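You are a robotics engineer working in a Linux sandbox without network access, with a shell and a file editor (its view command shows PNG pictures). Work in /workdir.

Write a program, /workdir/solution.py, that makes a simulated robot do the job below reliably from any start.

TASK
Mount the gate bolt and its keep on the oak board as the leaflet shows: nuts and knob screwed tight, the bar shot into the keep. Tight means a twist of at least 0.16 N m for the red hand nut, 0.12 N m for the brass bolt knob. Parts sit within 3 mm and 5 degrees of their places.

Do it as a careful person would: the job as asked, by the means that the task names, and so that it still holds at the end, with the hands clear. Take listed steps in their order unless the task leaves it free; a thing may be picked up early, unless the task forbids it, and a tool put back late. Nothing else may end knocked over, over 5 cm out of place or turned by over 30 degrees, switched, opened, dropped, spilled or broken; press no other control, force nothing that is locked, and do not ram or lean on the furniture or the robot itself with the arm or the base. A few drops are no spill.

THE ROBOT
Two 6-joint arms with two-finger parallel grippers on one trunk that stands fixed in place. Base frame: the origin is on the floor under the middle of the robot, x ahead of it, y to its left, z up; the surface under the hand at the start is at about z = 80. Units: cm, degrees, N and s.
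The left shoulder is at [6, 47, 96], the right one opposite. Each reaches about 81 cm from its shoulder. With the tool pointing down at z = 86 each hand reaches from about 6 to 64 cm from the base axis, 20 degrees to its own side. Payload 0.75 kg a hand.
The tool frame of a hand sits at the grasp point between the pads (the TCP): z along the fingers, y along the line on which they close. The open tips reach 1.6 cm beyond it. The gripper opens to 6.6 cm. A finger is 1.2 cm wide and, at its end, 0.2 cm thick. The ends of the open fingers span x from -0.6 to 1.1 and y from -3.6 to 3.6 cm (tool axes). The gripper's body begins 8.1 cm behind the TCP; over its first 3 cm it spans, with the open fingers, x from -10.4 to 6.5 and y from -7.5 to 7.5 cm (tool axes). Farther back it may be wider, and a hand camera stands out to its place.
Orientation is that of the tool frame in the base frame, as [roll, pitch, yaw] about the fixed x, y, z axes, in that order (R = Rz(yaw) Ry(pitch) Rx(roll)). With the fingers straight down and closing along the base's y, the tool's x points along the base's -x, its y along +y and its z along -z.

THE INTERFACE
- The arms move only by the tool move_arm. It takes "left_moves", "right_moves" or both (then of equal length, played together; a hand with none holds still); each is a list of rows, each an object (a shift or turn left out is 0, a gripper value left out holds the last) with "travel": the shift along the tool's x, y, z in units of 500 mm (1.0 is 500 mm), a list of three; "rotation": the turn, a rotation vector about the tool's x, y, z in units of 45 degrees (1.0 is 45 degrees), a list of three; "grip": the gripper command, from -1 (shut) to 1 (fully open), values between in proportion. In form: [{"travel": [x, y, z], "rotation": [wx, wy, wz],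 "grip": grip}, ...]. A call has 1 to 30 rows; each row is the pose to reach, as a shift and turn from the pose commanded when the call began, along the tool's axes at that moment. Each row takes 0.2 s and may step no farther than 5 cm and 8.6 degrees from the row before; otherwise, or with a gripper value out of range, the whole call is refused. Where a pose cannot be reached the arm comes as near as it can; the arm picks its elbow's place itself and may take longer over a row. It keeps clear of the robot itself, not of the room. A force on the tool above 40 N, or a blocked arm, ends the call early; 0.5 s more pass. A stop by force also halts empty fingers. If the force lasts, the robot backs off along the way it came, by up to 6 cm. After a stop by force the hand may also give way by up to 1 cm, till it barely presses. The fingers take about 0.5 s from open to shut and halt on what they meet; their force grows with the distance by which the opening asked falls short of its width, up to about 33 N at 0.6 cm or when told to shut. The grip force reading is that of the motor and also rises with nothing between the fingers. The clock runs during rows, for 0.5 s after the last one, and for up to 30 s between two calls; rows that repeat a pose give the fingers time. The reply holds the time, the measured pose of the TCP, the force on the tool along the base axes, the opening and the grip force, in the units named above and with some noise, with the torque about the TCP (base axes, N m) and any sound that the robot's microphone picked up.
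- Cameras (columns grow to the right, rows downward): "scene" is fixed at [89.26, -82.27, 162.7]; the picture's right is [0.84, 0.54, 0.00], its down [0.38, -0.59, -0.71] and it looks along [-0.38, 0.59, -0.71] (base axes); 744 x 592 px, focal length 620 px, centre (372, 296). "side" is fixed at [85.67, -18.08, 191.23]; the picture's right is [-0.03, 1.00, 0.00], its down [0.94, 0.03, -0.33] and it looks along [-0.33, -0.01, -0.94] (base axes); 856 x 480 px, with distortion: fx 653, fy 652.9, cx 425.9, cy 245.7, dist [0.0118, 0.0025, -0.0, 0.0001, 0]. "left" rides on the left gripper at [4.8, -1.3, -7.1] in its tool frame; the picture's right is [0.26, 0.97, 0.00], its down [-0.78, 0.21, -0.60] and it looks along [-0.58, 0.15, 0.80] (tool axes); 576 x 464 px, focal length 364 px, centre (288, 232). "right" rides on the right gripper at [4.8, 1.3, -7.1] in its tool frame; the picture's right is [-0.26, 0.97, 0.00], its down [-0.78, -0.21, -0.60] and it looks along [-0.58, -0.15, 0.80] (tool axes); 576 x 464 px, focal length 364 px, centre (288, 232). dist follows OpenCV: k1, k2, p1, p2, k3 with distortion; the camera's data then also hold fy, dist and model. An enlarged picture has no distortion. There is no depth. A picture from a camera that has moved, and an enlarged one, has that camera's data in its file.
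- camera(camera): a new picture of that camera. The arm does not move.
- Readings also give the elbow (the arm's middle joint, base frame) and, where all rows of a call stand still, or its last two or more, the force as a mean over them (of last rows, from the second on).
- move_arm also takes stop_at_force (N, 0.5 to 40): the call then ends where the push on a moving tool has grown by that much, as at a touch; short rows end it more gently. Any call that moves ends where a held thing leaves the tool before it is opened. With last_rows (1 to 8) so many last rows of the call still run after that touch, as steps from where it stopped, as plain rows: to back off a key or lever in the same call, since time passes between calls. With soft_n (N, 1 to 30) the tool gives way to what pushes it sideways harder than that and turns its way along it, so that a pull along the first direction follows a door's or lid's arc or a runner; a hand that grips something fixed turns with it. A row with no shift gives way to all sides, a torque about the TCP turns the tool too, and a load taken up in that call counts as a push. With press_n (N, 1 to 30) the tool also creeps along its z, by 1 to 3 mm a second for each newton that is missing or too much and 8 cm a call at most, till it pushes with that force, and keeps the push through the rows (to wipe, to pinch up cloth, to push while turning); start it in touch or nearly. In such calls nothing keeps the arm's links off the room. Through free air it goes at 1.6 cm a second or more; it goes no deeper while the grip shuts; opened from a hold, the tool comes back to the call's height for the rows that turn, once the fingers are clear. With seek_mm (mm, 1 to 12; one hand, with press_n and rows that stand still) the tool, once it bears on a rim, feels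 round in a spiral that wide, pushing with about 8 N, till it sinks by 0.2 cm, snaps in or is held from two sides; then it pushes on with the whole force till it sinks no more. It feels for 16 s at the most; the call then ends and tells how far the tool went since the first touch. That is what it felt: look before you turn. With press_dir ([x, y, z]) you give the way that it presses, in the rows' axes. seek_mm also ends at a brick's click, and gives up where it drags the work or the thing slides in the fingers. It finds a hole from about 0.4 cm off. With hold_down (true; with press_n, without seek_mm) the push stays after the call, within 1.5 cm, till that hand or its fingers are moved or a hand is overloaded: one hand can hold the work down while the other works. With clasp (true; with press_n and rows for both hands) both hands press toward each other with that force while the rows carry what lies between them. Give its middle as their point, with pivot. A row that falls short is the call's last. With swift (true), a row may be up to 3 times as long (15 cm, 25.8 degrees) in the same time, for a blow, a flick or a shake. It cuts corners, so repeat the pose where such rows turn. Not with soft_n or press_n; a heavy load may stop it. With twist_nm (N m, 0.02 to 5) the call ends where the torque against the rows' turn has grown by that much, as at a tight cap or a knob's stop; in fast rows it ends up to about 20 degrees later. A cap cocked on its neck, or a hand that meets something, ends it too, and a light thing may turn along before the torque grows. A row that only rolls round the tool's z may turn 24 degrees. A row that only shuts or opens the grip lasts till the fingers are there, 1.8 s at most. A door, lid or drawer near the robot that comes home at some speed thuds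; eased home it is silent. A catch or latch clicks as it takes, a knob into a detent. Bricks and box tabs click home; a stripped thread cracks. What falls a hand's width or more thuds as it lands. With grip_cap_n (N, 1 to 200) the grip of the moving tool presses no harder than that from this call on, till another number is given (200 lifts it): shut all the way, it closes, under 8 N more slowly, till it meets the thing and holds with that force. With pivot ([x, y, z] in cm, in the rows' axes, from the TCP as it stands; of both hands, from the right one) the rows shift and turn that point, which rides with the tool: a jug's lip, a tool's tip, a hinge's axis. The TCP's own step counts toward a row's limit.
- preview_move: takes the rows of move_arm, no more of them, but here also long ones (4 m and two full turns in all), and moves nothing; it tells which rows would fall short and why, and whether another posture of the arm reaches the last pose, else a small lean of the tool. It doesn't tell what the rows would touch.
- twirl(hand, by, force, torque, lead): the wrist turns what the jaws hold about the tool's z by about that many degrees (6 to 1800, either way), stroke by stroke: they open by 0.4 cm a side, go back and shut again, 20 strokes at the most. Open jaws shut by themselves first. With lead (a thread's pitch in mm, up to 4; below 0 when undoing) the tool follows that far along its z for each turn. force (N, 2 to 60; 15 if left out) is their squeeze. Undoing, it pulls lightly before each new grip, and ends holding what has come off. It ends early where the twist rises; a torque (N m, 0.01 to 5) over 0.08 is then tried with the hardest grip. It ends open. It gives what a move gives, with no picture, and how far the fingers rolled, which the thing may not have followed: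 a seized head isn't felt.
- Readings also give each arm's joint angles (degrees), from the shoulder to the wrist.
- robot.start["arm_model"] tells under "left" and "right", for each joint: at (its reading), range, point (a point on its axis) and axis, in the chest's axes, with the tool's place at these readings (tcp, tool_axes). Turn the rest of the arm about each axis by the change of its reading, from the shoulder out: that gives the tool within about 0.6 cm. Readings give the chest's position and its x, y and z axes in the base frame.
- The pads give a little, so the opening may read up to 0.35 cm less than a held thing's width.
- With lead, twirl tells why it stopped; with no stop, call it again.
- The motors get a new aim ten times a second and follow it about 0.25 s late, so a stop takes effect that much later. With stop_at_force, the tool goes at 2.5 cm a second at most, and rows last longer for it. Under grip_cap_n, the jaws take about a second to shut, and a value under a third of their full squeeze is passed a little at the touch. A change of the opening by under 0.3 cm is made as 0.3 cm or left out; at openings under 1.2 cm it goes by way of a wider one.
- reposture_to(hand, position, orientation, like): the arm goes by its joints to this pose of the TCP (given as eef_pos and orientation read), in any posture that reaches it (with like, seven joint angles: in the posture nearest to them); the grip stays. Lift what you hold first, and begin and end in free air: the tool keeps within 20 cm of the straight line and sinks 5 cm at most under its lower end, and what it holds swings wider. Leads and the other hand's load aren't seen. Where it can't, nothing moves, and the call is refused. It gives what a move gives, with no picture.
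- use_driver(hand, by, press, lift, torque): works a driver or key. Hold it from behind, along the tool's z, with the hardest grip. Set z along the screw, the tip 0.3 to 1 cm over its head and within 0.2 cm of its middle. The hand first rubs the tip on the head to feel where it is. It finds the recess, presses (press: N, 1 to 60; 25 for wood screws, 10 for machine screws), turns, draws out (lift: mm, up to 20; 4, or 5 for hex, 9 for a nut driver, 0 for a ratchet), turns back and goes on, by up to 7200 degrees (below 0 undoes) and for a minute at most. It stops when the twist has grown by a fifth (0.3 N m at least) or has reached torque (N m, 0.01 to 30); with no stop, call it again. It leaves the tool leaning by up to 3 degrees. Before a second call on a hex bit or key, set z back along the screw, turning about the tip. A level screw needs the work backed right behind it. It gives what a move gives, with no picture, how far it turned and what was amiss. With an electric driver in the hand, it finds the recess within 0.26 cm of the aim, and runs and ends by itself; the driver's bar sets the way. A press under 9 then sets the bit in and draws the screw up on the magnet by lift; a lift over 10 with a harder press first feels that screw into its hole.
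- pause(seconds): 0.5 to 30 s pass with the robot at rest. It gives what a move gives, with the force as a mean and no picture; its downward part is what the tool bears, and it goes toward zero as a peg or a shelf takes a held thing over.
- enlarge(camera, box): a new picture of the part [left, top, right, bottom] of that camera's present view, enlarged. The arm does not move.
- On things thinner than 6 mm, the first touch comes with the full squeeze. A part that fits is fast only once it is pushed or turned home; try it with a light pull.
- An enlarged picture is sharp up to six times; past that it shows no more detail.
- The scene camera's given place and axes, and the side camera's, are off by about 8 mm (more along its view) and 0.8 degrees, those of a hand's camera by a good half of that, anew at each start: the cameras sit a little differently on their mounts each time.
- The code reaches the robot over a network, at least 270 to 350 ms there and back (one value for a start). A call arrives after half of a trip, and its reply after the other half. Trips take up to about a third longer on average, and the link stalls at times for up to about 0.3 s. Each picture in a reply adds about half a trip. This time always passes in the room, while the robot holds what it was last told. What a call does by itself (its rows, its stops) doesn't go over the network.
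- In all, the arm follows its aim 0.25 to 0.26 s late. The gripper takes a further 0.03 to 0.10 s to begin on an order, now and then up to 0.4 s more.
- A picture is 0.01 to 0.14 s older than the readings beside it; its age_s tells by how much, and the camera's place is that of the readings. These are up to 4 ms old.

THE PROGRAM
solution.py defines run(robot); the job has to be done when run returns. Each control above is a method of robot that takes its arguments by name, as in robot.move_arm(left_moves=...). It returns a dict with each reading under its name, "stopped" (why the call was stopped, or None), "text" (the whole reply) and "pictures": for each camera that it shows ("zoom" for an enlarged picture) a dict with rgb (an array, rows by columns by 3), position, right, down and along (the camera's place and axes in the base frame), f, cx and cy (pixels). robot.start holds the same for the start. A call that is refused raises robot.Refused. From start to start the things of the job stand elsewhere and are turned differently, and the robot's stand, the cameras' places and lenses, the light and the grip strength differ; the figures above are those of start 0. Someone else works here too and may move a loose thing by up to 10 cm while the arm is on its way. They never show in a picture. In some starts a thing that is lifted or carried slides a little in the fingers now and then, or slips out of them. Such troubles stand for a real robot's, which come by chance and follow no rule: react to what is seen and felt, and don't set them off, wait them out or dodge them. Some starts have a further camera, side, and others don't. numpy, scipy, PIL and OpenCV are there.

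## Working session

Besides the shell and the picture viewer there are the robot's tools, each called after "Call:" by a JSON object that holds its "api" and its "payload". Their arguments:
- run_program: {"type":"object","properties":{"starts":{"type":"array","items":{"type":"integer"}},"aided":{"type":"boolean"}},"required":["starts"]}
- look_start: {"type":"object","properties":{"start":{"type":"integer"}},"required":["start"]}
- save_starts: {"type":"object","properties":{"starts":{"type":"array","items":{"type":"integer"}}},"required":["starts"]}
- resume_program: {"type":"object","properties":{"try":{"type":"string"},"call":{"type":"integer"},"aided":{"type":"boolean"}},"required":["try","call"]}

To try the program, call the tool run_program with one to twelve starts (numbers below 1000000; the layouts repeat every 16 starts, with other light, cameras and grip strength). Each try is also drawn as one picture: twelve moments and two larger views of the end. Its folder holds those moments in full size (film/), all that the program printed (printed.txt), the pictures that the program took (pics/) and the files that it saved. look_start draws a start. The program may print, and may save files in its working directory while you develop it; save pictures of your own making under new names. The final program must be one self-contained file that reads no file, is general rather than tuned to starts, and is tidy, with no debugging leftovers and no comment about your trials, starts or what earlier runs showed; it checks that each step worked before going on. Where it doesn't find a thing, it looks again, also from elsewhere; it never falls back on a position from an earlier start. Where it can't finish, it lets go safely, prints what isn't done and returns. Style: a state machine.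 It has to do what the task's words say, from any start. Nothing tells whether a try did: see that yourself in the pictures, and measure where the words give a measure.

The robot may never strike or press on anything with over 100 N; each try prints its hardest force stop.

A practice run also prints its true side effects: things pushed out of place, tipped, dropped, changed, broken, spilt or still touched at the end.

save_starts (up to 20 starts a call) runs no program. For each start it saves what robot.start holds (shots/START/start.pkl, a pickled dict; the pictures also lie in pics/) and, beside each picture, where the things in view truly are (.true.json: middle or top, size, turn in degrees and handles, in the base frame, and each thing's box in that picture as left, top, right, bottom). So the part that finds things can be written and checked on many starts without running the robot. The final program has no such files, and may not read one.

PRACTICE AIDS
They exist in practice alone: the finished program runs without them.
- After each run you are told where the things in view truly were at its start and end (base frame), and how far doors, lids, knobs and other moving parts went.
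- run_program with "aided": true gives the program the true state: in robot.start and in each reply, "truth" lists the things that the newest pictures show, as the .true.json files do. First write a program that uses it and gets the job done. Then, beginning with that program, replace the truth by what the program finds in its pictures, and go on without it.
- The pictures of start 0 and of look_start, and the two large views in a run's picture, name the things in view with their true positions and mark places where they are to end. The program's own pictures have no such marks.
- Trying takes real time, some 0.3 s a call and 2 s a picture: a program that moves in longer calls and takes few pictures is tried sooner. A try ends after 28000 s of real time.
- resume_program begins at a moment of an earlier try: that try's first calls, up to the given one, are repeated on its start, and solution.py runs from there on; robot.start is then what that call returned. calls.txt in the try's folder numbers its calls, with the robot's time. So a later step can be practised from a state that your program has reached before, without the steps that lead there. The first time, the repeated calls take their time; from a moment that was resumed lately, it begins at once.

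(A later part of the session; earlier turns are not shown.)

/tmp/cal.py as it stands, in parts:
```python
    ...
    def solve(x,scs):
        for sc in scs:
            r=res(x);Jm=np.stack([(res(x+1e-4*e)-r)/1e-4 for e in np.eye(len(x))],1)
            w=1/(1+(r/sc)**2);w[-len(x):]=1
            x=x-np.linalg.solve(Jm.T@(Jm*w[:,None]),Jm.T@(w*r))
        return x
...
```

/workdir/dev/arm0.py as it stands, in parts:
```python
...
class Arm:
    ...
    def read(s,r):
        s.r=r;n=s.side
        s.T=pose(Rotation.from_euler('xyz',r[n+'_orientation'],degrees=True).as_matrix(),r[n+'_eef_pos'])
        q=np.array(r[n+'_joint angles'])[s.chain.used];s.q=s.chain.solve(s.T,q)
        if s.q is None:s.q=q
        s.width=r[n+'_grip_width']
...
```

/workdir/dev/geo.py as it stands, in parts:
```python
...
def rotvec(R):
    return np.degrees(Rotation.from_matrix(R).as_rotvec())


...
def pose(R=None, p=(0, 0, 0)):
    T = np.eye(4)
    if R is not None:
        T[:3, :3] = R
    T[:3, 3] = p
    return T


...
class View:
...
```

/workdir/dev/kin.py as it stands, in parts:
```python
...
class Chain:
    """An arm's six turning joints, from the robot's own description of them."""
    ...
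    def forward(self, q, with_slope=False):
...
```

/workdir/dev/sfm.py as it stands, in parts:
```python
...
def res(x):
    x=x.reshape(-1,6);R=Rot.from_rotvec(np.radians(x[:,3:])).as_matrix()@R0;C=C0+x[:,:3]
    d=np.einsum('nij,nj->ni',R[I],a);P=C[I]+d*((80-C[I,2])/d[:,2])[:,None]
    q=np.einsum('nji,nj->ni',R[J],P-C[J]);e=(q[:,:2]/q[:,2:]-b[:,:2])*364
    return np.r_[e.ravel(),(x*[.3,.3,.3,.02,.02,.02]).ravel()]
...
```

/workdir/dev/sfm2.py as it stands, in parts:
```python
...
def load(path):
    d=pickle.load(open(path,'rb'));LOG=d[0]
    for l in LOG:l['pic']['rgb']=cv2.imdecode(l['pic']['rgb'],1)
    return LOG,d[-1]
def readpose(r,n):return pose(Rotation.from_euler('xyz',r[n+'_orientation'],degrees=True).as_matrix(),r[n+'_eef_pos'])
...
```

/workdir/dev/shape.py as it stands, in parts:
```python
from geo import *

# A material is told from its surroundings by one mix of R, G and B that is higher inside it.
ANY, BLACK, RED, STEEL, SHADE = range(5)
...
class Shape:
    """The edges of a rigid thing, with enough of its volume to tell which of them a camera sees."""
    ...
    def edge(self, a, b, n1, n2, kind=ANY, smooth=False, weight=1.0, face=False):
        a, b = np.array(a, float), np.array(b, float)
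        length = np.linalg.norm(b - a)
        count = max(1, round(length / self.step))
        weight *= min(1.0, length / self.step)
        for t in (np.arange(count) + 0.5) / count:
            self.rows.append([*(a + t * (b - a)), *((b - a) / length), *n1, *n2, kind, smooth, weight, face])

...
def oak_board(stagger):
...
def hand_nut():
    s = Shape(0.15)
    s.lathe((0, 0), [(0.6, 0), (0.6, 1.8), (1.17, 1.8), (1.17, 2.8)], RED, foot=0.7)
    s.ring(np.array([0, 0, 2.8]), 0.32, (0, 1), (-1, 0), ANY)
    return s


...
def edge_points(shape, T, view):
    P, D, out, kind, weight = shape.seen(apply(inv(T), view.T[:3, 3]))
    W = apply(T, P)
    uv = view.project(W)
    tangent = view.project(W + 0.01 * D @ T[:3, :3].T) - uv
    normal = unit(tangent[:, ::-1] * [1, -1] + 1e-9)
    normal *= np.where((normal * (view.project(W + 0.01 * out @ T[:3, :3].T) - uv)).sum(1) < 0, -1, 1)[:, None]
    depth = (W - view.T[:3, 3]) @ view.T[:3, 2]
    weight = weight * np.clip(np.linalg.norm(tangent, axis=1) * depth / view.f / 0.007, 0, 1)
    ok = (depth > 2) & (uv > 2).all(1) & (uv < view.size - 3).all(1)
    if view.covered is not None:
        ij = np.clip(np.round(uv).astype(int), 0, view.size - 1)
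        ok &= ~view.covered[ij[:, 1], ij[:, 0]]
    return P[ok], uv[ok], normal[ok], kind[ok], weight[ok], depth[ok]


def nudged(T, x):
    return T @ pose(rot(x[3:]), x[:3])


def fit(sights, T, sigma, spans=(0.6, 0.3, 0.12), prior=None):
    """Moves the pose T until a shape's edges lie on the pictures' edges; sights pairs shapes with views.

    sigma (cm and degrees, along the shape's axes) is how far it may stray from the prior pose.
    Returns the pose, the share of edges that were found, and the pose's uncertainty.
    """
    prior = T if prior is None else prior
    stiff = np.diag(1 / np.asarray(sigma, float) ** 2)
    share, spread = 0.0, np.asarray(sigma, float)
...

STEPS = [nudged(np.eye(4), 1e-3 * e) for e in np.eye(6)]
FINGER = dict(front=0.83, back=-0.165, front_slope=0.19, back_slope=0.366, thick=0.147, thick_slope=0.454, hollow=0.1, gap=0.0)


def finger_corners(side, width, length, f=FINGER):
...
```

```bash
cd /workdir; cat > /tmp/k.py <<'E'
import sys;sys.path.insert(0,'/workdir/dev')
from sfm2 import *
st=pickle.load(open('shots/0/start.pkl','rb'));CH={s:Chain(st,s) for s in('left','right')}
for r in(16,17):
    LOG,HR,HL,_=pickle.load(open(f'runs/007_start{r}/log.pkl','rb'))
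    for side,H in(('left',HL),('right',HR)):
        ch=CH[side];print(r,side)
        C=ch.forward(H[0][0]+H[0][1])
        for k,(a,b) in enumerate(zip(H,H[1:])):
            D=inv(ch.forward(a[0]+a[1]))@ch.forward(b[0]+b[1]);Rm=ch.forward(a[0])[:3,:3]
            C=pose(Rm@D[:3,:3]@Rm.T@C[:3,:3],C[:3,3]+Rm@D[:3,3])
            q=ch.solve(C,b[0]+b[1])
            if r==16 and side=='left' and k<26 or r==17 and side=='right' and k<20:print(k,b[2].astype(int),b[1],None if q is None else q-b[0],b[3].round(0),b[4])
E
python /tmp/k.py; head -c 1500 runs/007_start16/calls.txt; grep -i -E "short|refus|stop" runs/007_start1*/calls.txt | head
```

```text
16 left
0 [ 1 -1  1 -1  1  1] [ 0.48 -0.24  0.3   0.21  0.18  0.26] [ 0.42 -0.25  0.26  0.21  0.23  0.21] [ 20. -41.  35.  -0.   5.  21.] False
1 [ 1  1 -1  1 -1  1] [-0.46  0.87 -0.67  0.45 -0.08 -0.59] [-0.56  0.87 -0.76  0.45  0.   -0.69] [ 3.  8. -5. -0. -2.  3.] False
2 [ 1  1 -1  1  1  1] [-0.05  0.87 -1.38  0.36  0.67 -0.18] [-0.22  0.89 -1.46  0.36  0.72 -0.34] [ 10.  38. -40.   0.   3.  10.] False
3 [-1  1 -1  1 -1 -1] [-0.12 -0.07  0.44  0.34 -0.84 -0.08] [-0.33  0.03  0.03  0.34 -0.53 -0.28] [-20.  10.  -4.   0.  -6. -20.] False
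4 [-1 -1  1  0 -1 -1] [-0.19 -0.87  0.56 -0.04 -0.26 -0.21] [-0.42 -0.66 -0.25 -0.04  0.33 -0.43] [-15. -26.  30.   0.  -5. -15.] False
5 [ 1  1 -1 -1 -1 -1] [ 0.01  0.53 -0.29  0.16 -0.06 -0.18] [-0.47  0.56 -0.84  0.73  0.56 -0.68] [ 16.   8.  -0.  -0.  -8. -44.] False
6 [-1  0  1  1  1  1] [-0.09  0.26  0.2   0.14  0.05  0.27] [-0.21 -0.44  0.61 -0.01 -0.62  0.16] [ -0.   0.   0.   0.   0. 110.] False
7 [ 1  1 -1  1  1  1] [ 0.03  0.56 -0.57  0.42  0.22 -0.16] [-0.08 -0.15 -0.14  0.25 -0.45 -0.26] [ 1.  1. -1.  0.  1.  1.] False
8 [-1 -1  1 -1 -1 -1] [-0.14 -1.16  0.47 -0.05 -0.32 -0.07] [-0.25 -1.87  0.87 -0.19 -0.96 -0.2 ] [-2. -1.  1. -1. -2. -2.] False
9 [ 1  1 -1  1  1  1] [ 0.02  0.69 -0.92  0.58  0.59 -0.07] [-0.07 -0.06 -0.44  0.4  -0.08 -0.14] [ 2.  1. -1.  1.  1.  2.] False
10 [ 1 -1  1 -1  1 -1] [-0.34  0.24 -0.19  0.25  0.47 -0.2 ] [-0.4  -0.16 -0.17  0.34  0.41 -0.24] [  5. -39.  20.  -1.  17. -45.] False
11 [-1  1  1  1 -1 -1] [-0.13  0.78  0.03 -0.13 -0.14 -0.19] [-0.04  0.55 -0.24 -0.31  0.04 -0.06] [ -31.   24.    4.    1.  -28. -121.] False
12 [ 0  1 -1 -1 -1 -1] [-0.02  0.41 -0.48 -0.35 -0.29  0.12] [ 0.05  0.18 -0.9  -0.54  0.03  0.26] [ -0.  18. -10.  -0.  -8.  -0.] False
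13 [ 1  1  1 -1 -1  1] [ 0.12  0.34  0.42 -0.35 -0.17  0.29] [ 0.24 -0.09  0.27 -0.55  0.1   0.52] [  0.   5.   6.  -0. -11.  -0.] False
14 [-1 -1  1 -1  1  1] [-0.01 -0.72  0.24 -0.04  0.32  0.25] [ 0.03 -1.16  0.16 -0.22  0.51  0.32] [ -0. -24.   4.  -0.  20.  -0.] False
15 [ 1 -1 -1 -1  1  1] [-0.1  -0.35 -0.61  0.25  0.3  -0.06] [ 0.01 -0.17 -1.38  0.03  1.43  0.03] [ 28. -11.  -5.  -0.  15. 118.] False
16 [-1 -1  1  1 -1  1] [-0.55 -0.53  0.31  0.03  0.18 -0.3 ] [-0.51 -0.75 -0.28 -0.38  1.42 -0.17] [-18.  -4.  19.   1. -15.   0.] False
17 [-1  1 -1 -1 -1 -1] [-0.03  0.53 -0.79 -0.41  0.2   0.27] [ 0.06  0.14 -1.13 -0.86  1.37  0.55] [ -1.  20.  -5.  -0. -14.  -1.] False
18 [ 1  1  1 -1 -1  1] [ 0.01  0.46  0.42 -0.27 -0.09  0.08] [ 0.18 -0.11  0.26 -0.79  1.07  0.57] [  0.   7.   6.  -0. -13.   0.] False
19 [ 0 -1 -1 -1  1  1] [ 0.01 -0.29 -0.55  0.08  0.08 -0.29] [ 0.14 -0.88 -0.63 -0.35  1.18 -0.07] [  0. -27.  -1.  -0.  28.   0.] False
20 [ 1  1 -1 -1  1 -1] [ 0.06  0.71 -1.05  0.29  0.63 -0.04] [ 0.18  0.49 -1.33  0.12  1.54  0.07] [ 18.   5. -18.  -0.  14.  -0.] False
21 [-1  1 -1  1 -1 -1] [ 0.08  0.3  -0.38 -0.17 -0.27  0.17] [ 0.2  -0.51 -0.   -1.   -0.28  0.4 ] [ -29.   31.  -22.    1.  -10. -104.] False
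22 [ 1  1 -1 -1 -1  1] [ 0.12  0.37 -0.32 -0.53 -0.55  0.14] [ 0.26 -0.7   0.84 -1.37 -1.07  0.46] [  0.  19. -15.  -0.  -5.   0.] False
23 [ 1  1  1 -1 -1  1] [ 0.07  0.34  0.55 -0.48 -0.36  0.14] [ 0.29 -0.87  2.   -1.36 -1.04  0.68] [  0.   4.   6.  -0. -10.  -0.] False
24 [ 0 -1  1 -1  1  1] [ 0.2  -1.26  0.6  -0.02  0.08 -0.07] [ 0.31 -2.55  1.85 -0.84 -0.33  0.13] [ -0. -23.   8.  -0.  15.   0.] False
25 [ 1 -1  1 -1  1  1] [ 0.15 -0.25  0.13  0.2   0.42  0.48] [ 0.66  0.18 -1.18 -0.29  2.86  0.94] [ 29. -32.  22.  -1.   9. 103.] False
16 right
17 left
17 right
0 [ 1 -1  1  1  1  1] [0.07 0.01 0.02 0.19 0.43 0.09] [-0.18 -0.07  0.12  0.19  0.41 -0.16] [ 12. -37.  30.  -0.   6.  12.] False
1 [ 1  1 -1  1 -1  1] [-0.07  0.71 -0.78  0.16  0.07 -0.06] [-0.27  0.64 -0.74  0.16  0.1  -0.26] [ 3.  8. -5.  0. -2.  3.] False
2 [ 1  1 -1  1  1  1] [-0.1   0.61 -0.94  0.39  0.39  0.08] [-0.22  0.47 -0.7   0.4   0.3  -0.03] [ 11.  38. -41.  -0.   3.  10.] False
3 [-1  1 -1  1 -1 -1] [-0.22  0.05  0.12  0.44 -0.43 -0.06] [-0.37  0.13 -0.21  0.45 -0.19 -0.22] [-20.  10.  -3.  -0.  -6. -20.] False
4 [-1 -1  1  0 -1 -1] [-0.02 -0.73  0.28 -0.25 -0.2  -0.16] [-0.19 -0.54 -0.39 -0.24  0.27 -0.33] [-15. -26.  31.   0.  -5. -15.] False
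5 [ 1  1 -1 -1 -1 -1] [ 0.24  0.37 -0.28 -0.02  0.   -0.34] [-0.24  0.32 -0.68  0.69  0.37 -0.85] [ 16.   8.  -1.  -0.  -8. -44.] False
6 [ 1 -1  1  1  1  1] [-0.03 -0.79  0.25  0.34 -0.    0.17] [-0.04 -1.28  0.44  0.12 -0.43  0.16] [  0.  -0.   0.  -0.   0. 110.] False
7 [ 1  1 -1  1  1  1] [ 0.13  0.61 -0.52  0.17  0.29  0.16] [ 0.13  0.09 -0.27 -0.06 -0.16  0.17] [ 1.  1. -1.  1.  1.  1.] False
8 [-1 -1  1 -1 -1 -1] [-0.37 -0.83  0.18  0.18  0.09 -0.31] [-0.38 -1.35  0.42 -0.03 -0.36 -0.31] [-1. -2.  2. -2. -2. -1.] False
9 [ 1  1 -1  1  1  1] [-0.    0.56 -0.47  0.36  0.24  0.11] [-0.01  0.01 -0.17  0.13 -0.24  0.15] [ 2.  2. -2.  2.  2.  1.] False
10 [ 1 -1  1 -1  1 -1] [-0.72  0.    0.1   0.42  0.44 -0.88] [-0.9  -0.4   0.18  0.41  0.28 -1.04] [  5. -38.  20.  -1.  16. -44.] False
11 [-1  1 -1  1 -1 -1] [-0.23  0.47 -0.48  0.11 -0.26 -0.55] [-0.62  0.19 -0.83  0.23 -0.09 -0.92] [-16.  47. -25.   0. -21. -17.] False
12 [ 1  1 -1 -1 -1 -1] [ 0.18 -0.14  0.53  0.04 -0.95 -0.12] [-0.22 -0.59  0.63  0.16 -1.04 -0.5 ] [ -0.  20. -18.  -0.  -2.  -0.] False
13 [ 1  1  1 -1 -1  1] [ 0.11  0.18  0.66  0.05 -0.5   0.22] [-0.29 -0.51  1.18  0.16 -0.79 -0.18] [  0.   3.   7.   0. -11.   0.] False
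14 [ 0 -1  1  0  1  1] [ 0.06 -1.21  0.56  0.12  0.08  0.04] [-0.43 -1.85  0.89  0.24 -0.07 -0.43] [  0. -22.  10.  -0.  12.   0.] False
15 [ 1 -1  1 -1  1  1] [-0.   -0.56  0.46  0.3   0.15  0.27] [-0.64 -1.01 -0.06  0.29  0.66 -0.33] [ 12. -35.  26.  -0.   8.  13.] False
16 [-1  1  1  1 -1 -1] [-0.39  0.75  0.1   0.23  0.   -0.72] [-1.14  0.47 -0.57  0.39  1.09 -1.46] [ -2.   7.   9.   0. -16. -77.] False
17 [-1  1 -1 -1 -1 -1] [-0.19  0.45 -0.27  0.3  -0.31 -0.47] [-0.88  0.1  -1.08  0.47  0.97 -1.19] [ -0.  19.  -7.  -0. -12.  -0.] False
18 [ 1  1  1  1 -1 -1] [ 0.05  0.6   0.39  0.42 -0.29 -0.54] [-0.69 -0.02 -0.11  0.6   0.95 -1.34] [  0.   6.   5.  -0. -12.   0.] False
19 [ 0 -1  1  1  1 -1] [-0.11 -0.35 -0.1   0.1   0.56 -0.11] [-0.8  -0.79 -0.67  0.26  1.7  -0.79] [  0. -26.   2.   0.  23.  -0.] False
1 1.7 s move_arm
2 4.9 s move_arm
3 6.7 s move_arm
4 9.7 s move_arm
5 11.3 s move_arm
6 11.6 s camera
7 14.3 s move_arm
8 14.6 s camera
9 17.2 s move_arm
10 17.5 s camera
11 18.9 s move_arm
12 19.1 s camera
13 20.3 s move_arm
14 20.6 s camera
15 22.8 s move_arm
16 25.2 s move_arm
17 25.5 s camera
18 28.8 s move_arm
19 29.1 s camera
20 33.9 s move_arm
21 34.2 s camera
22 36.4 s move_arm
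23 38.4 s move_arm
24 40.4 s move_arm
25 43.2 s move_arm
26 44.8 s move_arm
27 45.1 s camera
28 47.8 s move_arm
29 48.1 s camera
30 50.7 s move_arm
31 51.0 s camera
32 52.4 s move_arm
33 52.6 s camera
34 54.0 s move_arm
35 54.3 s camera
36 55.9 s move_arm
37 58.3 s move_arm
38 58.5 s camera
39 61.9 s move_arm
40 62.2 s camera
41 67.0 s move_arm
42 67.2 s camera
43 69.4 s move_arm
44 71.4 s move_arm
45 73.4 s move_arm
46 76.2 s move_arm
47 80.2 s move_arm
48 82.6 s move_arm
49 82.9 s camera
50 83.4 s enlarge
51 85.6 s move_arm
52 85.9 s camera
53 86.3 s enlarge
54 88.8 s move_arm
55 92.7 s move_arm
56 94.7 s move_arm
57 97.1 s move_arm
58 97.4 s camera
59 97.9 s enlarge
60 100.0 s move_arm
61 100.3 s camera
62 100.8 s enlarge
63 103.3 s move_arm
64 105.3 s move_arm
65 109.0 s move_arm
66 111.3 s move_arm
67 111.6 s camera
68 112.1 s enlarge
69 114.2 s move_arm
70 114.5 s camera
71 115.0 s enlarge
72 117.6 s move_arm
73 121.2 s move_arm
74 124.0 s move_arm
75 126.4 s move_arm
76 126.7 s camera
77 127.2 s enlarge
78 129.3 s move_arm
79 129.6 s camera
80 130.1 s enlarge
81 132.4 s move_arm
82 135.2
```

```bash
cd /workdir; cat > /tmp/k.py <<'E'
import sys;sys.path.insert(0,'/workdir/dev')
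from sfm2 import *
np.set_printoptions(precision=3)
for r in(16,17,18):
    st=pickle.load(open(f'shots/{r-16}/start.pkl','rb'));CH={s:Chain(st,s) for s in('left','right')}
    LOG,HR,HL,_=pickle.load(open(f'runs/007_start{r}/log.pkl','rb'))
    for side in('left','right'):
        A=[];B=[]
        for l in LOG:
            if l['cam']!=side or l['tag'].endswith('z') or l['tag']=='jaws':continue
            l['pic']['rgb']=np.zeros((2,2,3));C=View(l['pic']).T
            for X,T in((A,readpose(l['read'],side)),(B,CH[side].forward(np.array(l['read'][side+'_joint angles'])[CH[side].used]))):
                D=inv(T)@C;D0=D if not X else X[0][1];E=D@inv(D0);X.append((np.r_[E[:3,3],rotvec(E[:3,:3])],D))
        print(r,side,len(A),np.mean([a[1][:3,3] for a in A],0),'eef',np.std([a[0] for a in A],0),'fk',np.std([a[0] for a in B],0))
E
python /tmp/k.py
```

```text
16 left 16 [ 4.793 -1.297 -7.073] eef [0.028 0.036 0.025 0.051 0.046 0.031] fk [0.041 0.042 0.034 0.067 0.046 0.044]
16 right 8 [ 4.828  1.258 -7.022] eef [0.029 0.029 0.022 0.043 0.057 0.099] fk [0.035 0.033 0.02  0.045 0.059 0.098]
17 left 12 [ 4.773 -1.289 -7.072] eef [0.022 0.029 0.027 0.056 0.064 0.031] fk [0.026 0.024 0.042 0.048 0.078 0.043]
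17 right 12 [ 4.792  1.239 -7.014] eef [0.03  0.023 0.024 0.048 0.053 0.041] fk [0.035 0.027 0.028 0.047 0.059 0.043]
18 left 16 [ 4.82  -1.294 -7.072] eef [0.02  0.029 0.016 0.042 0.032 0.02 ] fk [0.04  0.033 0.038 0.051 0.04  0.041]
18 right 8 [ 4.832  1.312 -7.003] eef [0.034 0.041 0.025 0.084 0.061 0.038] fk [0.03  0.042 0.03  0.092 0.065 0.068]
```

```bash
mkdir -p /workdir/dev/src; cd /workdir/dev/src; cat > 10_geo.py <<'E'
import itertools

import cv2
import numpy as np
from scipy.spatial import cKDTree
from scipy.spatial.transform import Rotation

TABLE = 80.0
X, Y, Z = np.eye(3)


# ---------------------------------------------------------------- poses and pictures (cm, degrees)

def rot(vector):
    return cv2.Rodrigues(np.radians(np.asarray(vector, float)))[0]


def rotvec(R):
    return np.degrees(Rotation.from_matrix(R).as_rotvec())


def unit(v):
    return v / (np.linalg.norm(v, axis=-1, keepdims=True) + 1e-12)


def angle(a, b):
    return np.degrees(np.arccos(np.clip(unit(a) @ unit(b), -1, 1)))


def angle_about(axis, a, b):
    return np.degrees(np.arctan2(axis @ np.cross(a, b), a @ b - (a @ axis) * (b @ axis)))


def swing(a, b):
    """The least turn that takes the direction a to b."""
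    return rot(unit(np.cross(a, b)) * angle(a, b))


def wrapped(degrees):
    return (degrees + 180) % 360 - 180


def pose(R=None, p=(0, 0, 0)):
    T = np.eye(4)
    if R is not None:
        T[:3, :3] = R
    T[:3, 3] = p
    return T


def shift(*p):
    return pose(None, np.ravel(p))


def turn(vector):
    return pose(rot(vector))


def inv(T):
    return pose(T[:3, :3].T, -T[:3, :3].T @ T[:3, 3])


def apply(T, P):
    return np.asarray(P, float) @ T[:3, :3].T + T[:3, 3]


def nudged(T, x):
    return T @ pose(rot(x[3:]), x[:3])


def difference(A, B):
    """The shift and the turn from pose B to pose A, along the base axes."""
    return np.r_[A[:3, 3] - B[:3, 3], rotvec(A[:3, :3] @ B[:3, :3].T)]


def between(A, B, t):
    d = difference(B, A) * t
    return pose(rot(d[3:]) @ A[:3, :3], A[:3, 3] + d[:3])


def squared_up(columns):
    u, _, v = np.linalg.svd(np.stack(columns, 1))
    return u @ v


DOWN = turn(180 * Y)


def pointing_down(p, yaw=0.0):
    """A tool pose with the fingers down; at yaw 0 the hand's camera looks away from the robot."""
    return pose(rot(yaw * Z), p) @ DOWN


class View:
    """A picture and the pose of the camera that took it."""

    def __init__(self, picture, T=None):
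        self.rgb = picture["rgb"]
        self.given = pose(squared_up([picture[k] for k in ("right", "down", "along")]), picture["position"])
        self.T = self.given if T is None else T
        self.f, self.c = picture["f"], np.array([picture["cx"], picture["cy"]]) - 0.5
        self.size = np.array(self.rgb.shape[1::-1])
        self.covered = np.zeros(self.rgb.shape[:2], bool)
        self.blurred = {}

    def smooth(self, sigma):
        key = round(2 * np.log2(sigma / 0.7))
        if key not in self.blurred:
            self.blurred[key] = cv2.GaussianBlur(self.rgb.astype("f4"), (0, 0), 0.7 * 2 ** (key / 2))
        return self.blurred[key]

    def depth(self, P):
        return (np.asarray(P, float) - self.T[:3, 3]) @ self.T[:3, 2]

    def project(self, P):
        Q = (np.asarray(P, float) - self.T[:3, 3]) @ self.T[:3, :3]
        return Q[..., :2] / np.maximum(Q[..., 2:], 1e-3) * self.f + self.c

    def shows(self, P):
        uv = self.project(P)
        ij = np.clip(np.round(uv), 0, self.size - 1).astype(int)
        within = (self.depth(P) > 2) & (uv > 2).all(-1) & (uv < self.size - 3).all(-1)
        return within & ~self.covered[ij[..., 1], ij[..., 0]]

    def rays(self, uv):
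        xy = (np.asarray(uv, float) - self.c) / self.f
        return np.concatenate([xy, np.ones_like(xy[..., :1])], -1) @ self.T[:3, :3].T

    def on_level(self, uv, z):
        d = self.rays(uv)
        return self.T[:3, 3] + d * ((z - self.T[2, 3]) / np.minimum(d[..., 2:], -1e-3))

    def cover(self, P, margin=0):
        """Marks the hull of these points as hiding what lies behind it."""
        P = np.asarray(P, float)
        uv = self.project(P[self.depth(P) > 0.5])
        if len(uv) > 2:
            mask = np.zeros(self.covered.shape, "u1")
            hull = cv2.convexHull(np.clip(uv, -20000, 20000).astype("i4"))
            cv2.fillConvexPoly(mask, hull, 1)
            if margin >= 1:
                cv2.polylines(mask, [hull], True, 1, int(2 * margin))
            self.covered |= mask > 0
E
python - <<'E'
s=open('/workdir/dev/shape.py').read()
s=s.replace("from geo import *\n\n","\n\n# ---------------------------------------------------------------- shapes, and fitting them to pictures\n\n")
s=s.replace('''def nudged(T, x):
    return T @ pose(rot(x[3:]), x[:3])


''','')
a=s.index("    ok = (depth > 2) & (uv > 2)");b=s.index("    return P[ok], uv[ok]")
s=s[:a]+"    ok = view.shows(W)\n"+s[b:]
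s=s.replace("depth = (W - view.T[:3, 3]) @ view.T[:3, 2]","depth = view.depth(W)")
s=s.replace("STEPS = [nudged(np.eye(4), 1e-3 * e) for e in np.eye(6)]\n","")
s=s.replace("def fit(sights","STEPS = [nudged(np.eye(4), 1e-3 * e) for e in np.eye(6)]\n\n\ndef fit(sights")
s=s[:s.index("FINGER = ")]+'''FINGER_TIP = 1.6


def finger_corners(side, width, length):
    """The four corners of a finger's section at that distance from its tip, in the tool's frame."""
    x0, x1 = -0.163 - 0.367 * length, 0.83 + 0.189 * length
    y0, y1 = width / 2 + 0.1 * length, width / 2 + 0.147 + 0.455 * length
    return np.array([[x, side * y, FINGER_TIP - length] for x, y in ((x0, y0), (x1, y0), (x1, y1), (x0, y1))])


def fingers(width):
    s = Shape(0.12)
    for side in (-1, 1):
        tip, root = finger_corners(side, width, 0), finger_corners(side, width, 4.0)
        normals = unit(np.cross(np.roll(tip, -1, 0) - tip, tip - root)) * side
        for i in range(4):
            s.edge(tip[i], root[i], normals[i - 1], normals[i], BLACK, weight=0.4)
            s.edge(tip[i], tip[(i + 1) % 4], (0, 0, 1), normals[i], BLACK, weight=2.0)
    return s
'''
s=s.replace("[(0.6, 0), (0.6, 1.8), (1.17, 1.8), (1.17, 2.8)]","[(0.65, 0), (0.65, 1.8), (1.19, 1.8), (1.19, 2.8)]")
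open('20_shape.py','w').write(s)
E
cat > 30_arm.py <<'E'


# ---------------------------------------------------------------- the arms

class Setback(Exception):
    """A step did not go as planned."""


class Chain:
    """An arm's six turning joints, from the robot's own description of them."""

    def __init__(self, start, side):
        model = start["arm_model"][side]
        chest = pose(squared_up(start["chest axes"]), start["chest position"])
        self.used = [i for i, (low, high) in enumerate(model["range"]) if high > low]
        self.low, self.high = np.array(model["range"])[self.used].T
        self.at = np.array(model["at"])[self.used]
        self.points = apply(chest, np.array(model["point"])[self.used])
        self.axes = unit(np.array(model["axis"])[self.used] @ chest[:3, :3].T)
        self.tool = chest @ pose(squared_up(model["tool_axes"]), model["tcp"])
        straight_wrist = np.r_[self.at[:3], 0, 0, 0]
        self.tool, self.axes, self.points = self.links(straight_wrist)
        self.at, self.shoulder = straight_wrist, self.points[1]

    def links(self, q):
        """The tool's pose, the joints' axes and a point on each."""
        R, p, axes, points = np.eye(3), np.zeros(3), [], []
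        for axis, point, change in zip(self.axes, self.points, q - self.at):
            axes.append(R @ axis)
            points.append(R @ point + p)
            step = rot(axis * change)
            R, p = R @ step, p + R @ (point - step @ point)
        return pose(R, p) @ self.tool, np.array(axes), np.array(points)

    def forward(self, q):
        return self.links(q)[0]

    def slopes(self, q):
        T, axes, points = self.links(q)
        return np.vstack([np.radians(np.cross(axes, T[:3, 3] - points)).T, axes.T])

    def polished(self, T, q):
        for _ in range(3):
            J = self.slopes(q)
            q = q + np.linalg.solve(J.T @ J + 1e-6 * np.eye(6), J.T @ difference(T, self.forward(q)))
        return q

    def solve(self, T, margin=4.0):
        """The joint angles for the pose T, elbow up and that far within their ranges, or None."""
        shoulder, elbow, wrist = self.points[[1, 2, 4]]
        upper, fore = elbow - shoulder, wrist - elbow
        goal = apply(T @ inv(self.tool), wrist) - shoulder
        a, b = np.linalg.norm(upper), np.linalg.norm(fore)
        cosine = (goal @ goal - a * a - b * b) / (2 * a * b)
        if abs(cosine) >= 1:
            return None
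        base = angle_about(self.axes[0], upper + fore, goal)
        bend = np.degrees(np.arccos(cosine)) - angle(upper, fore)
        R0, R2 = rot(self.axes[0] * base), rot(self.axes[2] * bend)
        lift = angle_about(self.axes[1], upper + R2 @ fore, R0.T @ goal)
        B = np.stack([self.axes[3], self.axes[4], np.cross(self.axes[3], self.axes[4])], 1)
        W = B.T @ (R0 @ rot(self.axes[1] * lift) @ R2).T @ T[:3, :3] @ self.tool[:3, :3].T @ B
        hand = np.arctan2([W[1, 0], np.hypot(W[1, 0], W[2, 0]), W[0, 1]], [-W[2, 0], W[0, 0], W[0, 2]])
        q = self.at + np.r_[base, lift, bend, np.degrees(hand)]
        inside = (q > self.low + margin).all() and (q < self.high - margin).all()
        return q if inside and q[4] > 3 * margin and q[2] > 4 * margin else None


class Arm:
    """One arm, steered by its joints. Poses are true ones, as far as the calibration knows them."""

    FRICTION = np.array([0.13, 0.65, 0.42, 0.17, 0.25, 0.12])  # degrees by which each joint trails its aim
    WIDEST = 6.6

    def __init__(self, robot, side):
        self.robot, self.side, self.sign = robot, side, 1 if side == "left" else -1
        self.chain = Chain(robot.start, side)
        self.offsets, self.bias, self.heading = np.zeros(6), np.zeros(6), np.zeros(6)
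        self.take(robot.start)
        self.aim, self.opening = self.read.copy(), self.WIDEST
        self.lens = View(robot.start["pictures"][side])
        self.mount = inv(self.T) @ self.lens.given

    @property
    def q(self):
        return self.read + self.offsets

    @property
    def T(self):
        return self.chain.forward(self.q)

    def take(self, reply):
        R = Rotation.from_euler("xyz", reply[f"{self.side}_orientation"], degrees=True).as_matrix()
        rough = np.array(reply[f"{self.side}_joint angles"])[self.chain.used]
        self.read = self.chain.polished(pose(R, reply[f"{self.side}_eef_pos"]), rough)
        self.width, self.force = reply[f"{self.side}_grip_width"], np.array(reply[f"{self.side}_ft_force"])
        self.reply = reply
        return reply

    def forget_aim(self):
        """After a call that steers by itself, the aim is somewhere near the reading."""
        self.aim, self.bias, self.heading = self.read.copy(), np.zeros(6), np.zeros(6)

    def send(self, aims, **options):
        """Plays joint aims as rows; returns why the call was stopped, if it was."""
        while len(aims):
            start, rows = inv(self.chain.forward(self.aim)), []
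            for aim in aims[:30]:
                D = start @ self.chain.forward(aim)
                w = rotvec(D[:3, :3])
                if rows and np.linalg.norm(w) > 160:
                    break
                rows.append(dict(travel=list(D[:3, 3] / 50), rotation=list(w / 45), grip=self.opening / 3.3 - 1))
            reply = self.take(self.robot.move_arm(**{f"{self.side}_moves": rows}, **options))
            self.aim, aims = aims[len(rows) - 1], aims[len(rows):]
            if reply["stopped"]:
                self.forget_aim()
                return reply["stopped"]
        return None

    def follow(self, path, learn=False, **options):
        """Takes the joints along a path, each aimed ahead by what its friction holds it back."""
        last, lead, aims = self.q, self.aim - self.read, []
        moved = np.zeros(6, bool)
        for i, q in enumerate(path):
            moving = np.abs(q - last) > 0.02
            self.heading, last = np.where(moving, np.sign(q - last), self.heading), np.where(moving, q, last)
            moved |= moving
            gain = 0.65 if i < len(path) - 1 else 1.0
            lead = lead + gain * moved * (self.bias + self.heading * self.FRICTION - lead)
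            aims.append(last - self.offsets + lead)
        stopped = self.send(aims, **options)
        if learn and not stopped:
            self.bias += 0.7 * np.clip(path[-1] - self.q, -0.5, 0.5) * moved
        return stopped

    def joints_for(self, T):
        q = self.chain.solve(T, 0.5)
        if q is None:
            raise Setback(f"the {self.side} arm cannot reach that far")
        return self.chain.polished(T, q)

    @staticmethod
    def pacing(poses, speed):
        """Shares of the way for each row, easing in and out; the poses are spread evenly along it."""
        steps = np.array([difference(b, a) for a, b in zip(poses, poses[1:])])
        need = max(np.linalg.norm(steps[:, :3], axis=1).max() / speed,
                   np.linalg.norm(steps[:, 3:], axis=1).max() / min(6.5, 4 * speed)) * len(steps)
        count = int(np.ceil(need)) + 2
        pace = np.minimum(1, np.minimum(np.arange(1, count + 1) / 2, np.arange(count, 0, -1) / 2.5))
        return np.cumsum(pace) / pace.sum()

    def swing_to(self, q, speed=3.2):
        start = self.q
        poses = [self.chain.forward(start + (q - start) * t) for t in np.linspace(0, 1, 9)]
        stopped = self.follow([start + (q - start) * t for t in self.pacing(poses, speed)])
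        if stopped:
            raise Setback(f"the {self.side} arm was stopped: {stopped}")

    def slide_to(self, T, speed=1.5, learn=False, **options):
        start = self.T
        path = [self.joints_for(between(start, T, t)) for t in self.pacing([start, T], speed)]
        return self.follow(path + path[-1:], learn, **options)

    def miss(self, T, point=(0, 0, 0)):
        """How far a point of the tool, and the tool's turn, are from what the pose T asks."""
        return difference(T @ shift(point), self.T @ shift(point))

    def trim(self, T, point=(0, 0, 0), free=Z, slack=0.25):
        """A small step towards T. The point is held to its place across the direction free; the wrist,
        which has the least friction, does what is too fine for the large joints."""
        J = self.chain.slopes(self.q)
        J[:3] += np.radians(np.cross(J[3:].T, self.T[:3, :3] @ point)).T
        W = np.zeros((6, 6))
        W[:3, :3] = (np.eye(3) - np.outer(free, free)) / 0.02 + np.outer(free, free) / slack
        W[3:, 3:] = np.diag([1 / 0.7, 1 / 0.7, 1 / 0.25])
        effort = np.diag(np.array([0.2, 0.3, 0.3, 0.5, 0.5, 1.0]) ** -2)
        wanted, use = W @ self.miss(T, point), np.ones(6, bool)
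        for _ in range(2):
            A = W @ J * use
            step = np.linalg.solve(A.T @ A + effort, A.T @ wanted)
            use &= (np.abs(step) > [0.1, 0.25, 0.2, 0.04, 0.04, 0.08]) | (step * self.heading > 0.02)
        return self.follow([self.q + step * t for t in (0.5, 0.85, 1, 1)], learn=True)

    def settle(self, T, point=(0, 0, 0), free=Z, within=0.05, slack=0.25):
        """Trims until the point is that near its place; returns what is left."""
        for attempt in range(6):
            miss = self.miss(T, point)
            along = miss[:3] @ free
            across = np.linalg.norm(miss[:3] - along * free)
            if attempt == 5 or across < within and abs(along) < slack and np.abs(miss[3:]).max() < 1.2:
                return across
            self.trim(T, point, free, slack)

    def jaws(self, opening, **options):
        self.opening = float(np.clip(opening, 0, self.WIDEST))
        self.send([self.aim], **options)

    def look(self, points=None, margin=0.6):
        """A picture from the hand's camera, enlarged round the given points if there are any."""
        if points is None:
            picture = self.take(self.robot.camera(camera=self.side))["pictures"][self.side]
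        else:
            lens = self.lens
            lens.T = self.T @ self.mount
            uv = np.clip(lens.project(points), 0, lens.size)
            pad = margin * lens.f / max(np.median(lens.depth(points)), 3.0)
            half = lens.size / 2 * np.clip(((np.ptp(uv, axis=0) + 2 * pad) / lens.size).max(), 0.2, 1.0)
            middle = np.clip((uv.min(0) + uv.max(0)) / 2, half, lens.size - half)
            box = [int(round(v)) for v in np.r_[middle - half, middle + half]]
            picture = self.take(self.robot.enlarge(camera=self.side, box=box))["pictures"]["zoom"]
        view = View(picture, self.T @ self.mount)
        view.arm, view.read, view.width = self, self.read.copy(), self.width
        self.mask_fingers(view)
        return view

    def mask_fingers(self, view):
        T = view.T @ inv(self.mount)
        view.covered[:] = False
        for side in (-1, 1):
            tip, knuckle, root = (finger_corners(side, view.width, length) for length in (0, 4.0, 7.5))
            view.cover(apply(T, np.vstack([tip, knuckle, root])), 0.006 * view.f)
            view.cover(apply(T, np.vstack([knuckle, root, knuckle + [0, 5 * side, 0], root + [0, 3 * side, 0]])))
E
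cat > 40_calib.py <<'E'


# ---------------------------------------------------------------- calibration

def measure_mount(arm):
    """Finds where the camera sits on the hand, from the fingers at three openings."""
    sights = []
    for opening in (4.2, 2.2, arm.WIDEST):
        arm.jaws(opening)
        view = arm.look()
        view.T, view.covered[:] = arm.mount, False
        sights.append((fingers(arm.width), view))
    spans = (1.2, 0.8, 0.5, 0.3, 0.15, 0.1)
    T, share, _ = max((fit(sights, shift(arm.mount[:3, 2] * d), [0.8] * 3 + [0.6] * 3, spans, np.eye(4))
                       for d in (0, -1, 1)), key=lambda found: found[1])
    if share > 0.5:
        arm.mount = inv(T) @ arm.mount
    return share > 0.5


def level_grid(low, high, z, scale):
    x, y = np.meshgrid(np.arange(low[0], high[0], 1 / scale), np.arange(low[1], high[1], 1 / scale))
    return np.stack([x, y, np.full_like(x, z)], -1)


def from_above(view, grid):
    """The picture laid onto a grid of points, and which of them it shows."""
    uv = np.clip(view.project(grid), -5, 5000).astype("f4")
    return cv2.remap(view.rgb, uv, None, cv2.INTER_CUBIC, borderMode=cv2.BORDER_REPLICATE), view.shows(grid)


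def table_matches(views):
    """Spots on the table seen in two pictures: the two pictures' numbers and the two rays."""
    low, scale = np.array([15, -50]), 10
    grid, sift, found = level_grid(low, (80, 60), TABLE, scale), cv2.SIFT_create(contrastThreshold=0.01), []
    for view in views:
        image, shown = from_above(view, grid)
        wooden = shown & (image[..., 0].astype(int) - image[..., 2] > 50) & (view.depth(grid) < 50)
        spots, codes = sift.detectAndCompute(image[..., 1].copy(), cv2.erode(wooden.astype("u1"), np.ones((9, 9))))
        xy = np.array([spot.pt for spot in spots]).reshape(-1, 2) / scale + low
        rays = (np.c_[xy, np.full(len(xy), TABLE)] - view.T[:3, 3]) @ view.T[:3, :3]
        found.append((xy, rays / rays[:, 2:], codes))
    matches = []
    for i, j in itertools.combinations(range(len(views)), 2):
        (xy1, rays1, codes1), (xy2, rays2, codes2) = found[i], found[j]
        if min(len(xy1), len(xy2)) < 10:
            continue
        pairs = [(m.queryIdx, m.trainIdx) for m, second in cv2.BFMatcher().knnMatch(codes1, codes2, k=2)
                 if m.distance < 0.85 * second.distance and np.linalg.norm(xy1[m.queryIdx] - xy2[m.trainIdx]) < 8]
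        if len(pairs) >= 10:
            a, b = np.array(pairs).T
            agree = np.flatnonzero(cv2.findHomography(xy1[a], xy2[b], cv2.RANSAC, 0.12)[1])
            if len(agree) >= 10:
                matches += [(i, j, *rays1[a[k]], *rays2[b[k]]) for k in agree[::1 + len(agree) // 30]]
    return np.array(matches).reshape(-1, 8)


def measure_joints(arms, views):
    """Finds the joints' offsets that bring all pictures of the table into agreement."""
    matches = table_matches(views)
    first, second = matches[:, :2].T.astype(int)
    sigma = np.r_[np.tile([0.7, 1.0, 1.0, 2.5, 2.5, 2.0], len(arms)),
                  np.tile([0.1, 0.15, 0.15, 0.3, 0.3, 0.3], len(views))]

    def cameras(x):
        offsets, play = np.split(x.reshape(-1, 6), [len(arms)])
        return np.array([view.arm.chain.forward(view.read + offsets[arms.index(view.arm)] + extra) @ view.arm.mount
                         for view, extra in zip(views, play)])

    def misfit(x):
        C = cameras(x)
        d = np.einsum("nij,nj->ni", C[first, :3, :3], matches[:, 2:5])
        P = C[first, :3, 3] + d * ((TABLE - C[first, 2, 3]) / d[:, 2])[:, None]
        Q = np.einsum("nji,nj->ni", C[second, :3, :3], P - C[second, :3, 3])
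        return ((Q[:, :2] / Q[:, 2:] - matches[:, 5:7]) * views[0].f).ravel()

    x = np.zeros(len(sigma))
    for tolerance in (30, 10, 4, 2, 1, 1):
        r = misfit(x)
        J = np.stack([(misfit(x + 1e-3 * e) - r) / 1e-3 for e in np.eye(len(x))], 1)
        w = 1 / (1 + (r / tolerance) ** 2)
        x -= np.linalg.solve(J.T @ (J * w[:, None]) + np.diag(sigma ** -2), J.T @ (w * r) + x / sigma ** 2)
    for arm, offsets in zip(arms, x.reshape(-1, 6)):
        arm.offsets = offsets.copy()
    for view, T in zip(views, cameras(x)):
        view.T = T
    good = np.abs(misfit(x)).reshape(-1, 2).max(1) < 1.5
    return [sum(views[i].arm is arm or views[j].arm is arm for i, j in zip(first[good], second[good]))
            for arm in arms]
E
cat > ../build.sh <<'E'
cd /workdir/dev; cat src/*.py > sol.py; python -c "import sol"
E
cat > ../rec.py <<'E'
"""development wrapper: records every call"""
import pickle,cv2,time,numpy as np,traceback
np.set_printoptions(precision=2,suppress=True,linewidth=200)
def pack(r):
    r=dict(r);r['pictures']={k:dict(p,rgb=cv2.imencode('.png',p['rgb'])[1]) for k,p in (r.get('pictures') or {}).items()};return r
def unpack(r):
    r=dict(r);r['pictures']={k:dict(p,rgb=cv2.imdecode(p['rgb'],1)) for k,p in r['pictures'].items()};return r
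class Rec:
    def __init__(s,robot):
        s.robot=robot;s.start=robot.start;s.Refused=robot.Refused;s.log=[('start',{},pack(robot.start),'')];s.tag='';s.n=0;s.truth={}
        s.note(robot.start)
    def note(s,r):
        if r.get('truth'):s.last_truth=r['truth']
    def __getattr__(s,name):
        if name.startswith('_') or name=='last_truth':raise AttributeError(name)
        def call(**kw):
            try:r=getattr(s.robot,name)(**kw)
            except s.Refused as e:print('REFUSED',name,e);raise
            s.n+=1;s.log.append((name,kw,pack(r),s.tag));s.note(r)
            if r.get('stopped'):print(f'   [{s.n}] {name} stopped:',r['stopped'])
            return r
        return call
    def dump(s):pickle.dump(s.log,open('log.pkl','wb'))
def recorded(f):
    def run(robot):
        R=Rec(robot)
        try:f(R)
        except Exception:print(traceback.format_exc()[-1500:])
        finally:R.dump()
    return run
E
bash ../build.sh; cd ..; python - <<'E'
from sol import *
import pickle,time
np.set_printoptions(precision=3,suppress=True,linewidth=200)
st=pickle.load(open('../shots/0/start.pkl','rb'))
for s in('left','right'):
    c=Chain(st,s);rng=np.random.default_rng(0);E=[]
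    t=time.time()
    for i in range(300):
        q=rng.uniform([-80,-40,20,-100,15,-170],[80,60,140,100,120,170]);r=c.solve(c.forward(q))
        if r is not None:E.append(np.abs(r-q).max())
    print(len(E),np.percentile(E,[50,90,100]),(time.time()-t)/300)
E
```

```text
294 [  0.02    0.07  195.065] 0.0002583718299865723
293 [  0.008   0.028 195.069] 0.00026082277297973633
```

```bash
cd /workdir; cat > dev/expl.py <<'E'
from sol import *
from rec import *
NUT,OAK=hand_nut(),oak_board(1)
def setup(R,sides=('right','left')):
    arms=[Arm(R,s) for s in sides];views=[]
    for a in arms:
        a.swing_to(a.joints_for(pointing_down([a.T[0,3],a.T[1,3],max(a.T[2,3],111)])));a.swing_to(a.joints_for(pointing_down([15,a.sign*30,113])))
    for a in arms:
        R.tag='survey'
        for i,(x,y,z,yaw,lean) in enumerate(((17,24,112,0,0),(18,4,111,-10,0),(31,2,107,-20,0),(40,8,105,0,12),(31,17,110,0,0),(30,12,107,55,0))+(((40,32,106,0,12),(28,36,110,0,0)) if a.sign>0 else ())):
            a.swing_to(a.joints_for(shift(x,y*a.sign,z)@turn(-lean*Y)@pointing_down((0,0,0),yaw*a.sign)))
            if i==2:R.tag='jaws';print('mount',measure_mount(a),a.mount[:3,3]);R.tag='survey'
            views.append(a.look())
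        a.swing_to(a.joints_for(pointing_down([15,a.sign*30,113])))
    print('matches',measure_joints(arms,views),[a.offsets for a in arms])
    for v in views:v.arm.mask_fingers(v)
    return arms,views
def truth(R,name,near=None):
    T=[t for t in R.last_truth if t['name']==name]
    if near is not None:T=sorted(T,key=lambda t:np.linalg.norm(np.array(t['centre'])-near))[:1]
    return [(t['centre'],t['yaw'],t['tilt']) for t in T]
def ball(T,r,h):return apply(T,[[x,y,z] for x in(-r,r) for y in(-r,r) for z in(0,h)])
def brief(T):return np.r_[T[:3,3],T[:2,2]*57.3]
E
cat > solution.py <<'E'
import sys;sys.path.insert(0,'/workdir/dev')
from expl import *
@recorded
def run(R):
    TR=R.start['truth']
    (A,L),views=setup(R)
    b=[t for t in TR if t['name']=='oak sample board'][0];B=pose(rot(b['yaw']*Z),np.array(b['centre'])+[0,0,1.1])
    nuts=sorted([np.array(t['centre']) for t in TR if t['name']=='red hand nut'],key=lambda c:np.hypot(c[0]-6,c[1]+47))
    N=shift(nuts[0]-[0,0,1.4]);yaw=20
    G=lambda N:pointing_down(N[:3,3]+[0,0,2.8-.75+1.6],yaw)@shift(-.08,0,0)
    R.tag='nut'
    A.swing_to(A.joints_for(shift(-3,-3,12)@G(N)))
    for h in(7,2.5):
        A.slide_to(shift(0,0,h)@G(N));v=A.look(ball(N,1.4,2.8))
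        N,sh,sp=fit([(NUT,v)],N,[1,1,.5,1,1,.01],(.8,.4,.2,.1));print('nut',brief(N),round(sh,2),sp,nuts[0])
    A.jaws(3.6);A.slide_to(G(N),.8,True);print(A.settle(G(N),slack=.12),A.miss(G(N)))
    A.jaws(0);print('grip',A.width,A.reply['right_finger_force'])
    H=inv(A.T)@N
    A.slide_to(shift(0,0,7)@A.T);R.tag='held'
    v=A.look(ball(A.T@H,1.4,2.8));F,sh,sp=fit([(NUT,v)],A.T@H,[.3,.1,.3,3,3,.01],(.3,.15,.08));print('held',brief(H),brief(inv(A.T)@F),round(sh,2),sp,truth(R,'red hand nut',A.T[:3,3]),F[:3,3]);H=inv(A.T)@F
    S=np.array([PLATE_X-1,2,0]);R.tag='stud'
    def goal(h):
        P=apply(B,S+[0,0,h]);D=pointing_down((0,0,0),yaw);D=pose(swing((D@H)[:3,2],B[:3,2]))@D
        return shift(P-(D@H)[:3,3])@D
    A.swing_to(A.joints_for(goal(8)))
    for h in(6,3.6):
        A.slide_to(goal(h));v=A.look() if h>5 else A.look(apply(B,[[-5,-3,0],[0,3,1.3]]));v.cover(ball(A.T@H,1.3,2.8))
        B,sh,sp=fit([(OAK,v)],B,[1,1,.5,.7,.7,1] if h>5 else [.2,.2,.15,.3,.3,.3],(.8,.4,.2,.1) if h>5 else (.2,.1));print('oak',brief(B),round(sh,2),sp)
    for h in(2.2,1.7):
        A.slide_to(goal(h),.6,True);print(h,A.settle(goal(h),H[:3,3],within=.04),A.miss(goal(h),H[:3,3]),A.force)
    A.look(ball(A.T@H,2,2.8));print(truth(R,'red hand nut',A.T[:3,3]),apply(A.T,H[:3,3]),apply(B,S))
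    for h in(1.3,1.0,.7,.4):
        A.slide_to(goal(h),.5);print(h,A.miss(goal(h),H[:3,3]),A.force,A.width)
    A.look(ball(A.T@H,2,2.8));print(truth(R,'red hand nut',A.T[:3,3]))
    R.tag='twirl'
    for by in(360,720,1800,1800):
        t0=A.reply['clock'];r=A.take(R.twirl(hand='right',by=by,lead=1.0,torque=.22,force=15));print(r['text'][:330].replace('\n',' ; '),'t',r['clock']-t0,A.q,apply(inv(B),A.T[:3,3])-S,A.width)
        A.forget_aim();A.look(ball(B@shift(S),2,3.8));print(truth(R,'red hand nut',A.T[:3,3]))
        if r['stopped']:break
    A.opening=4;A.slide_to(shift(0,0,6)@A.T);A.look(ball(B@shift(S),2,3.8));print(truth(R,'red hand nut',A.T[:3,3]))
E
```

```text
(no output)
```

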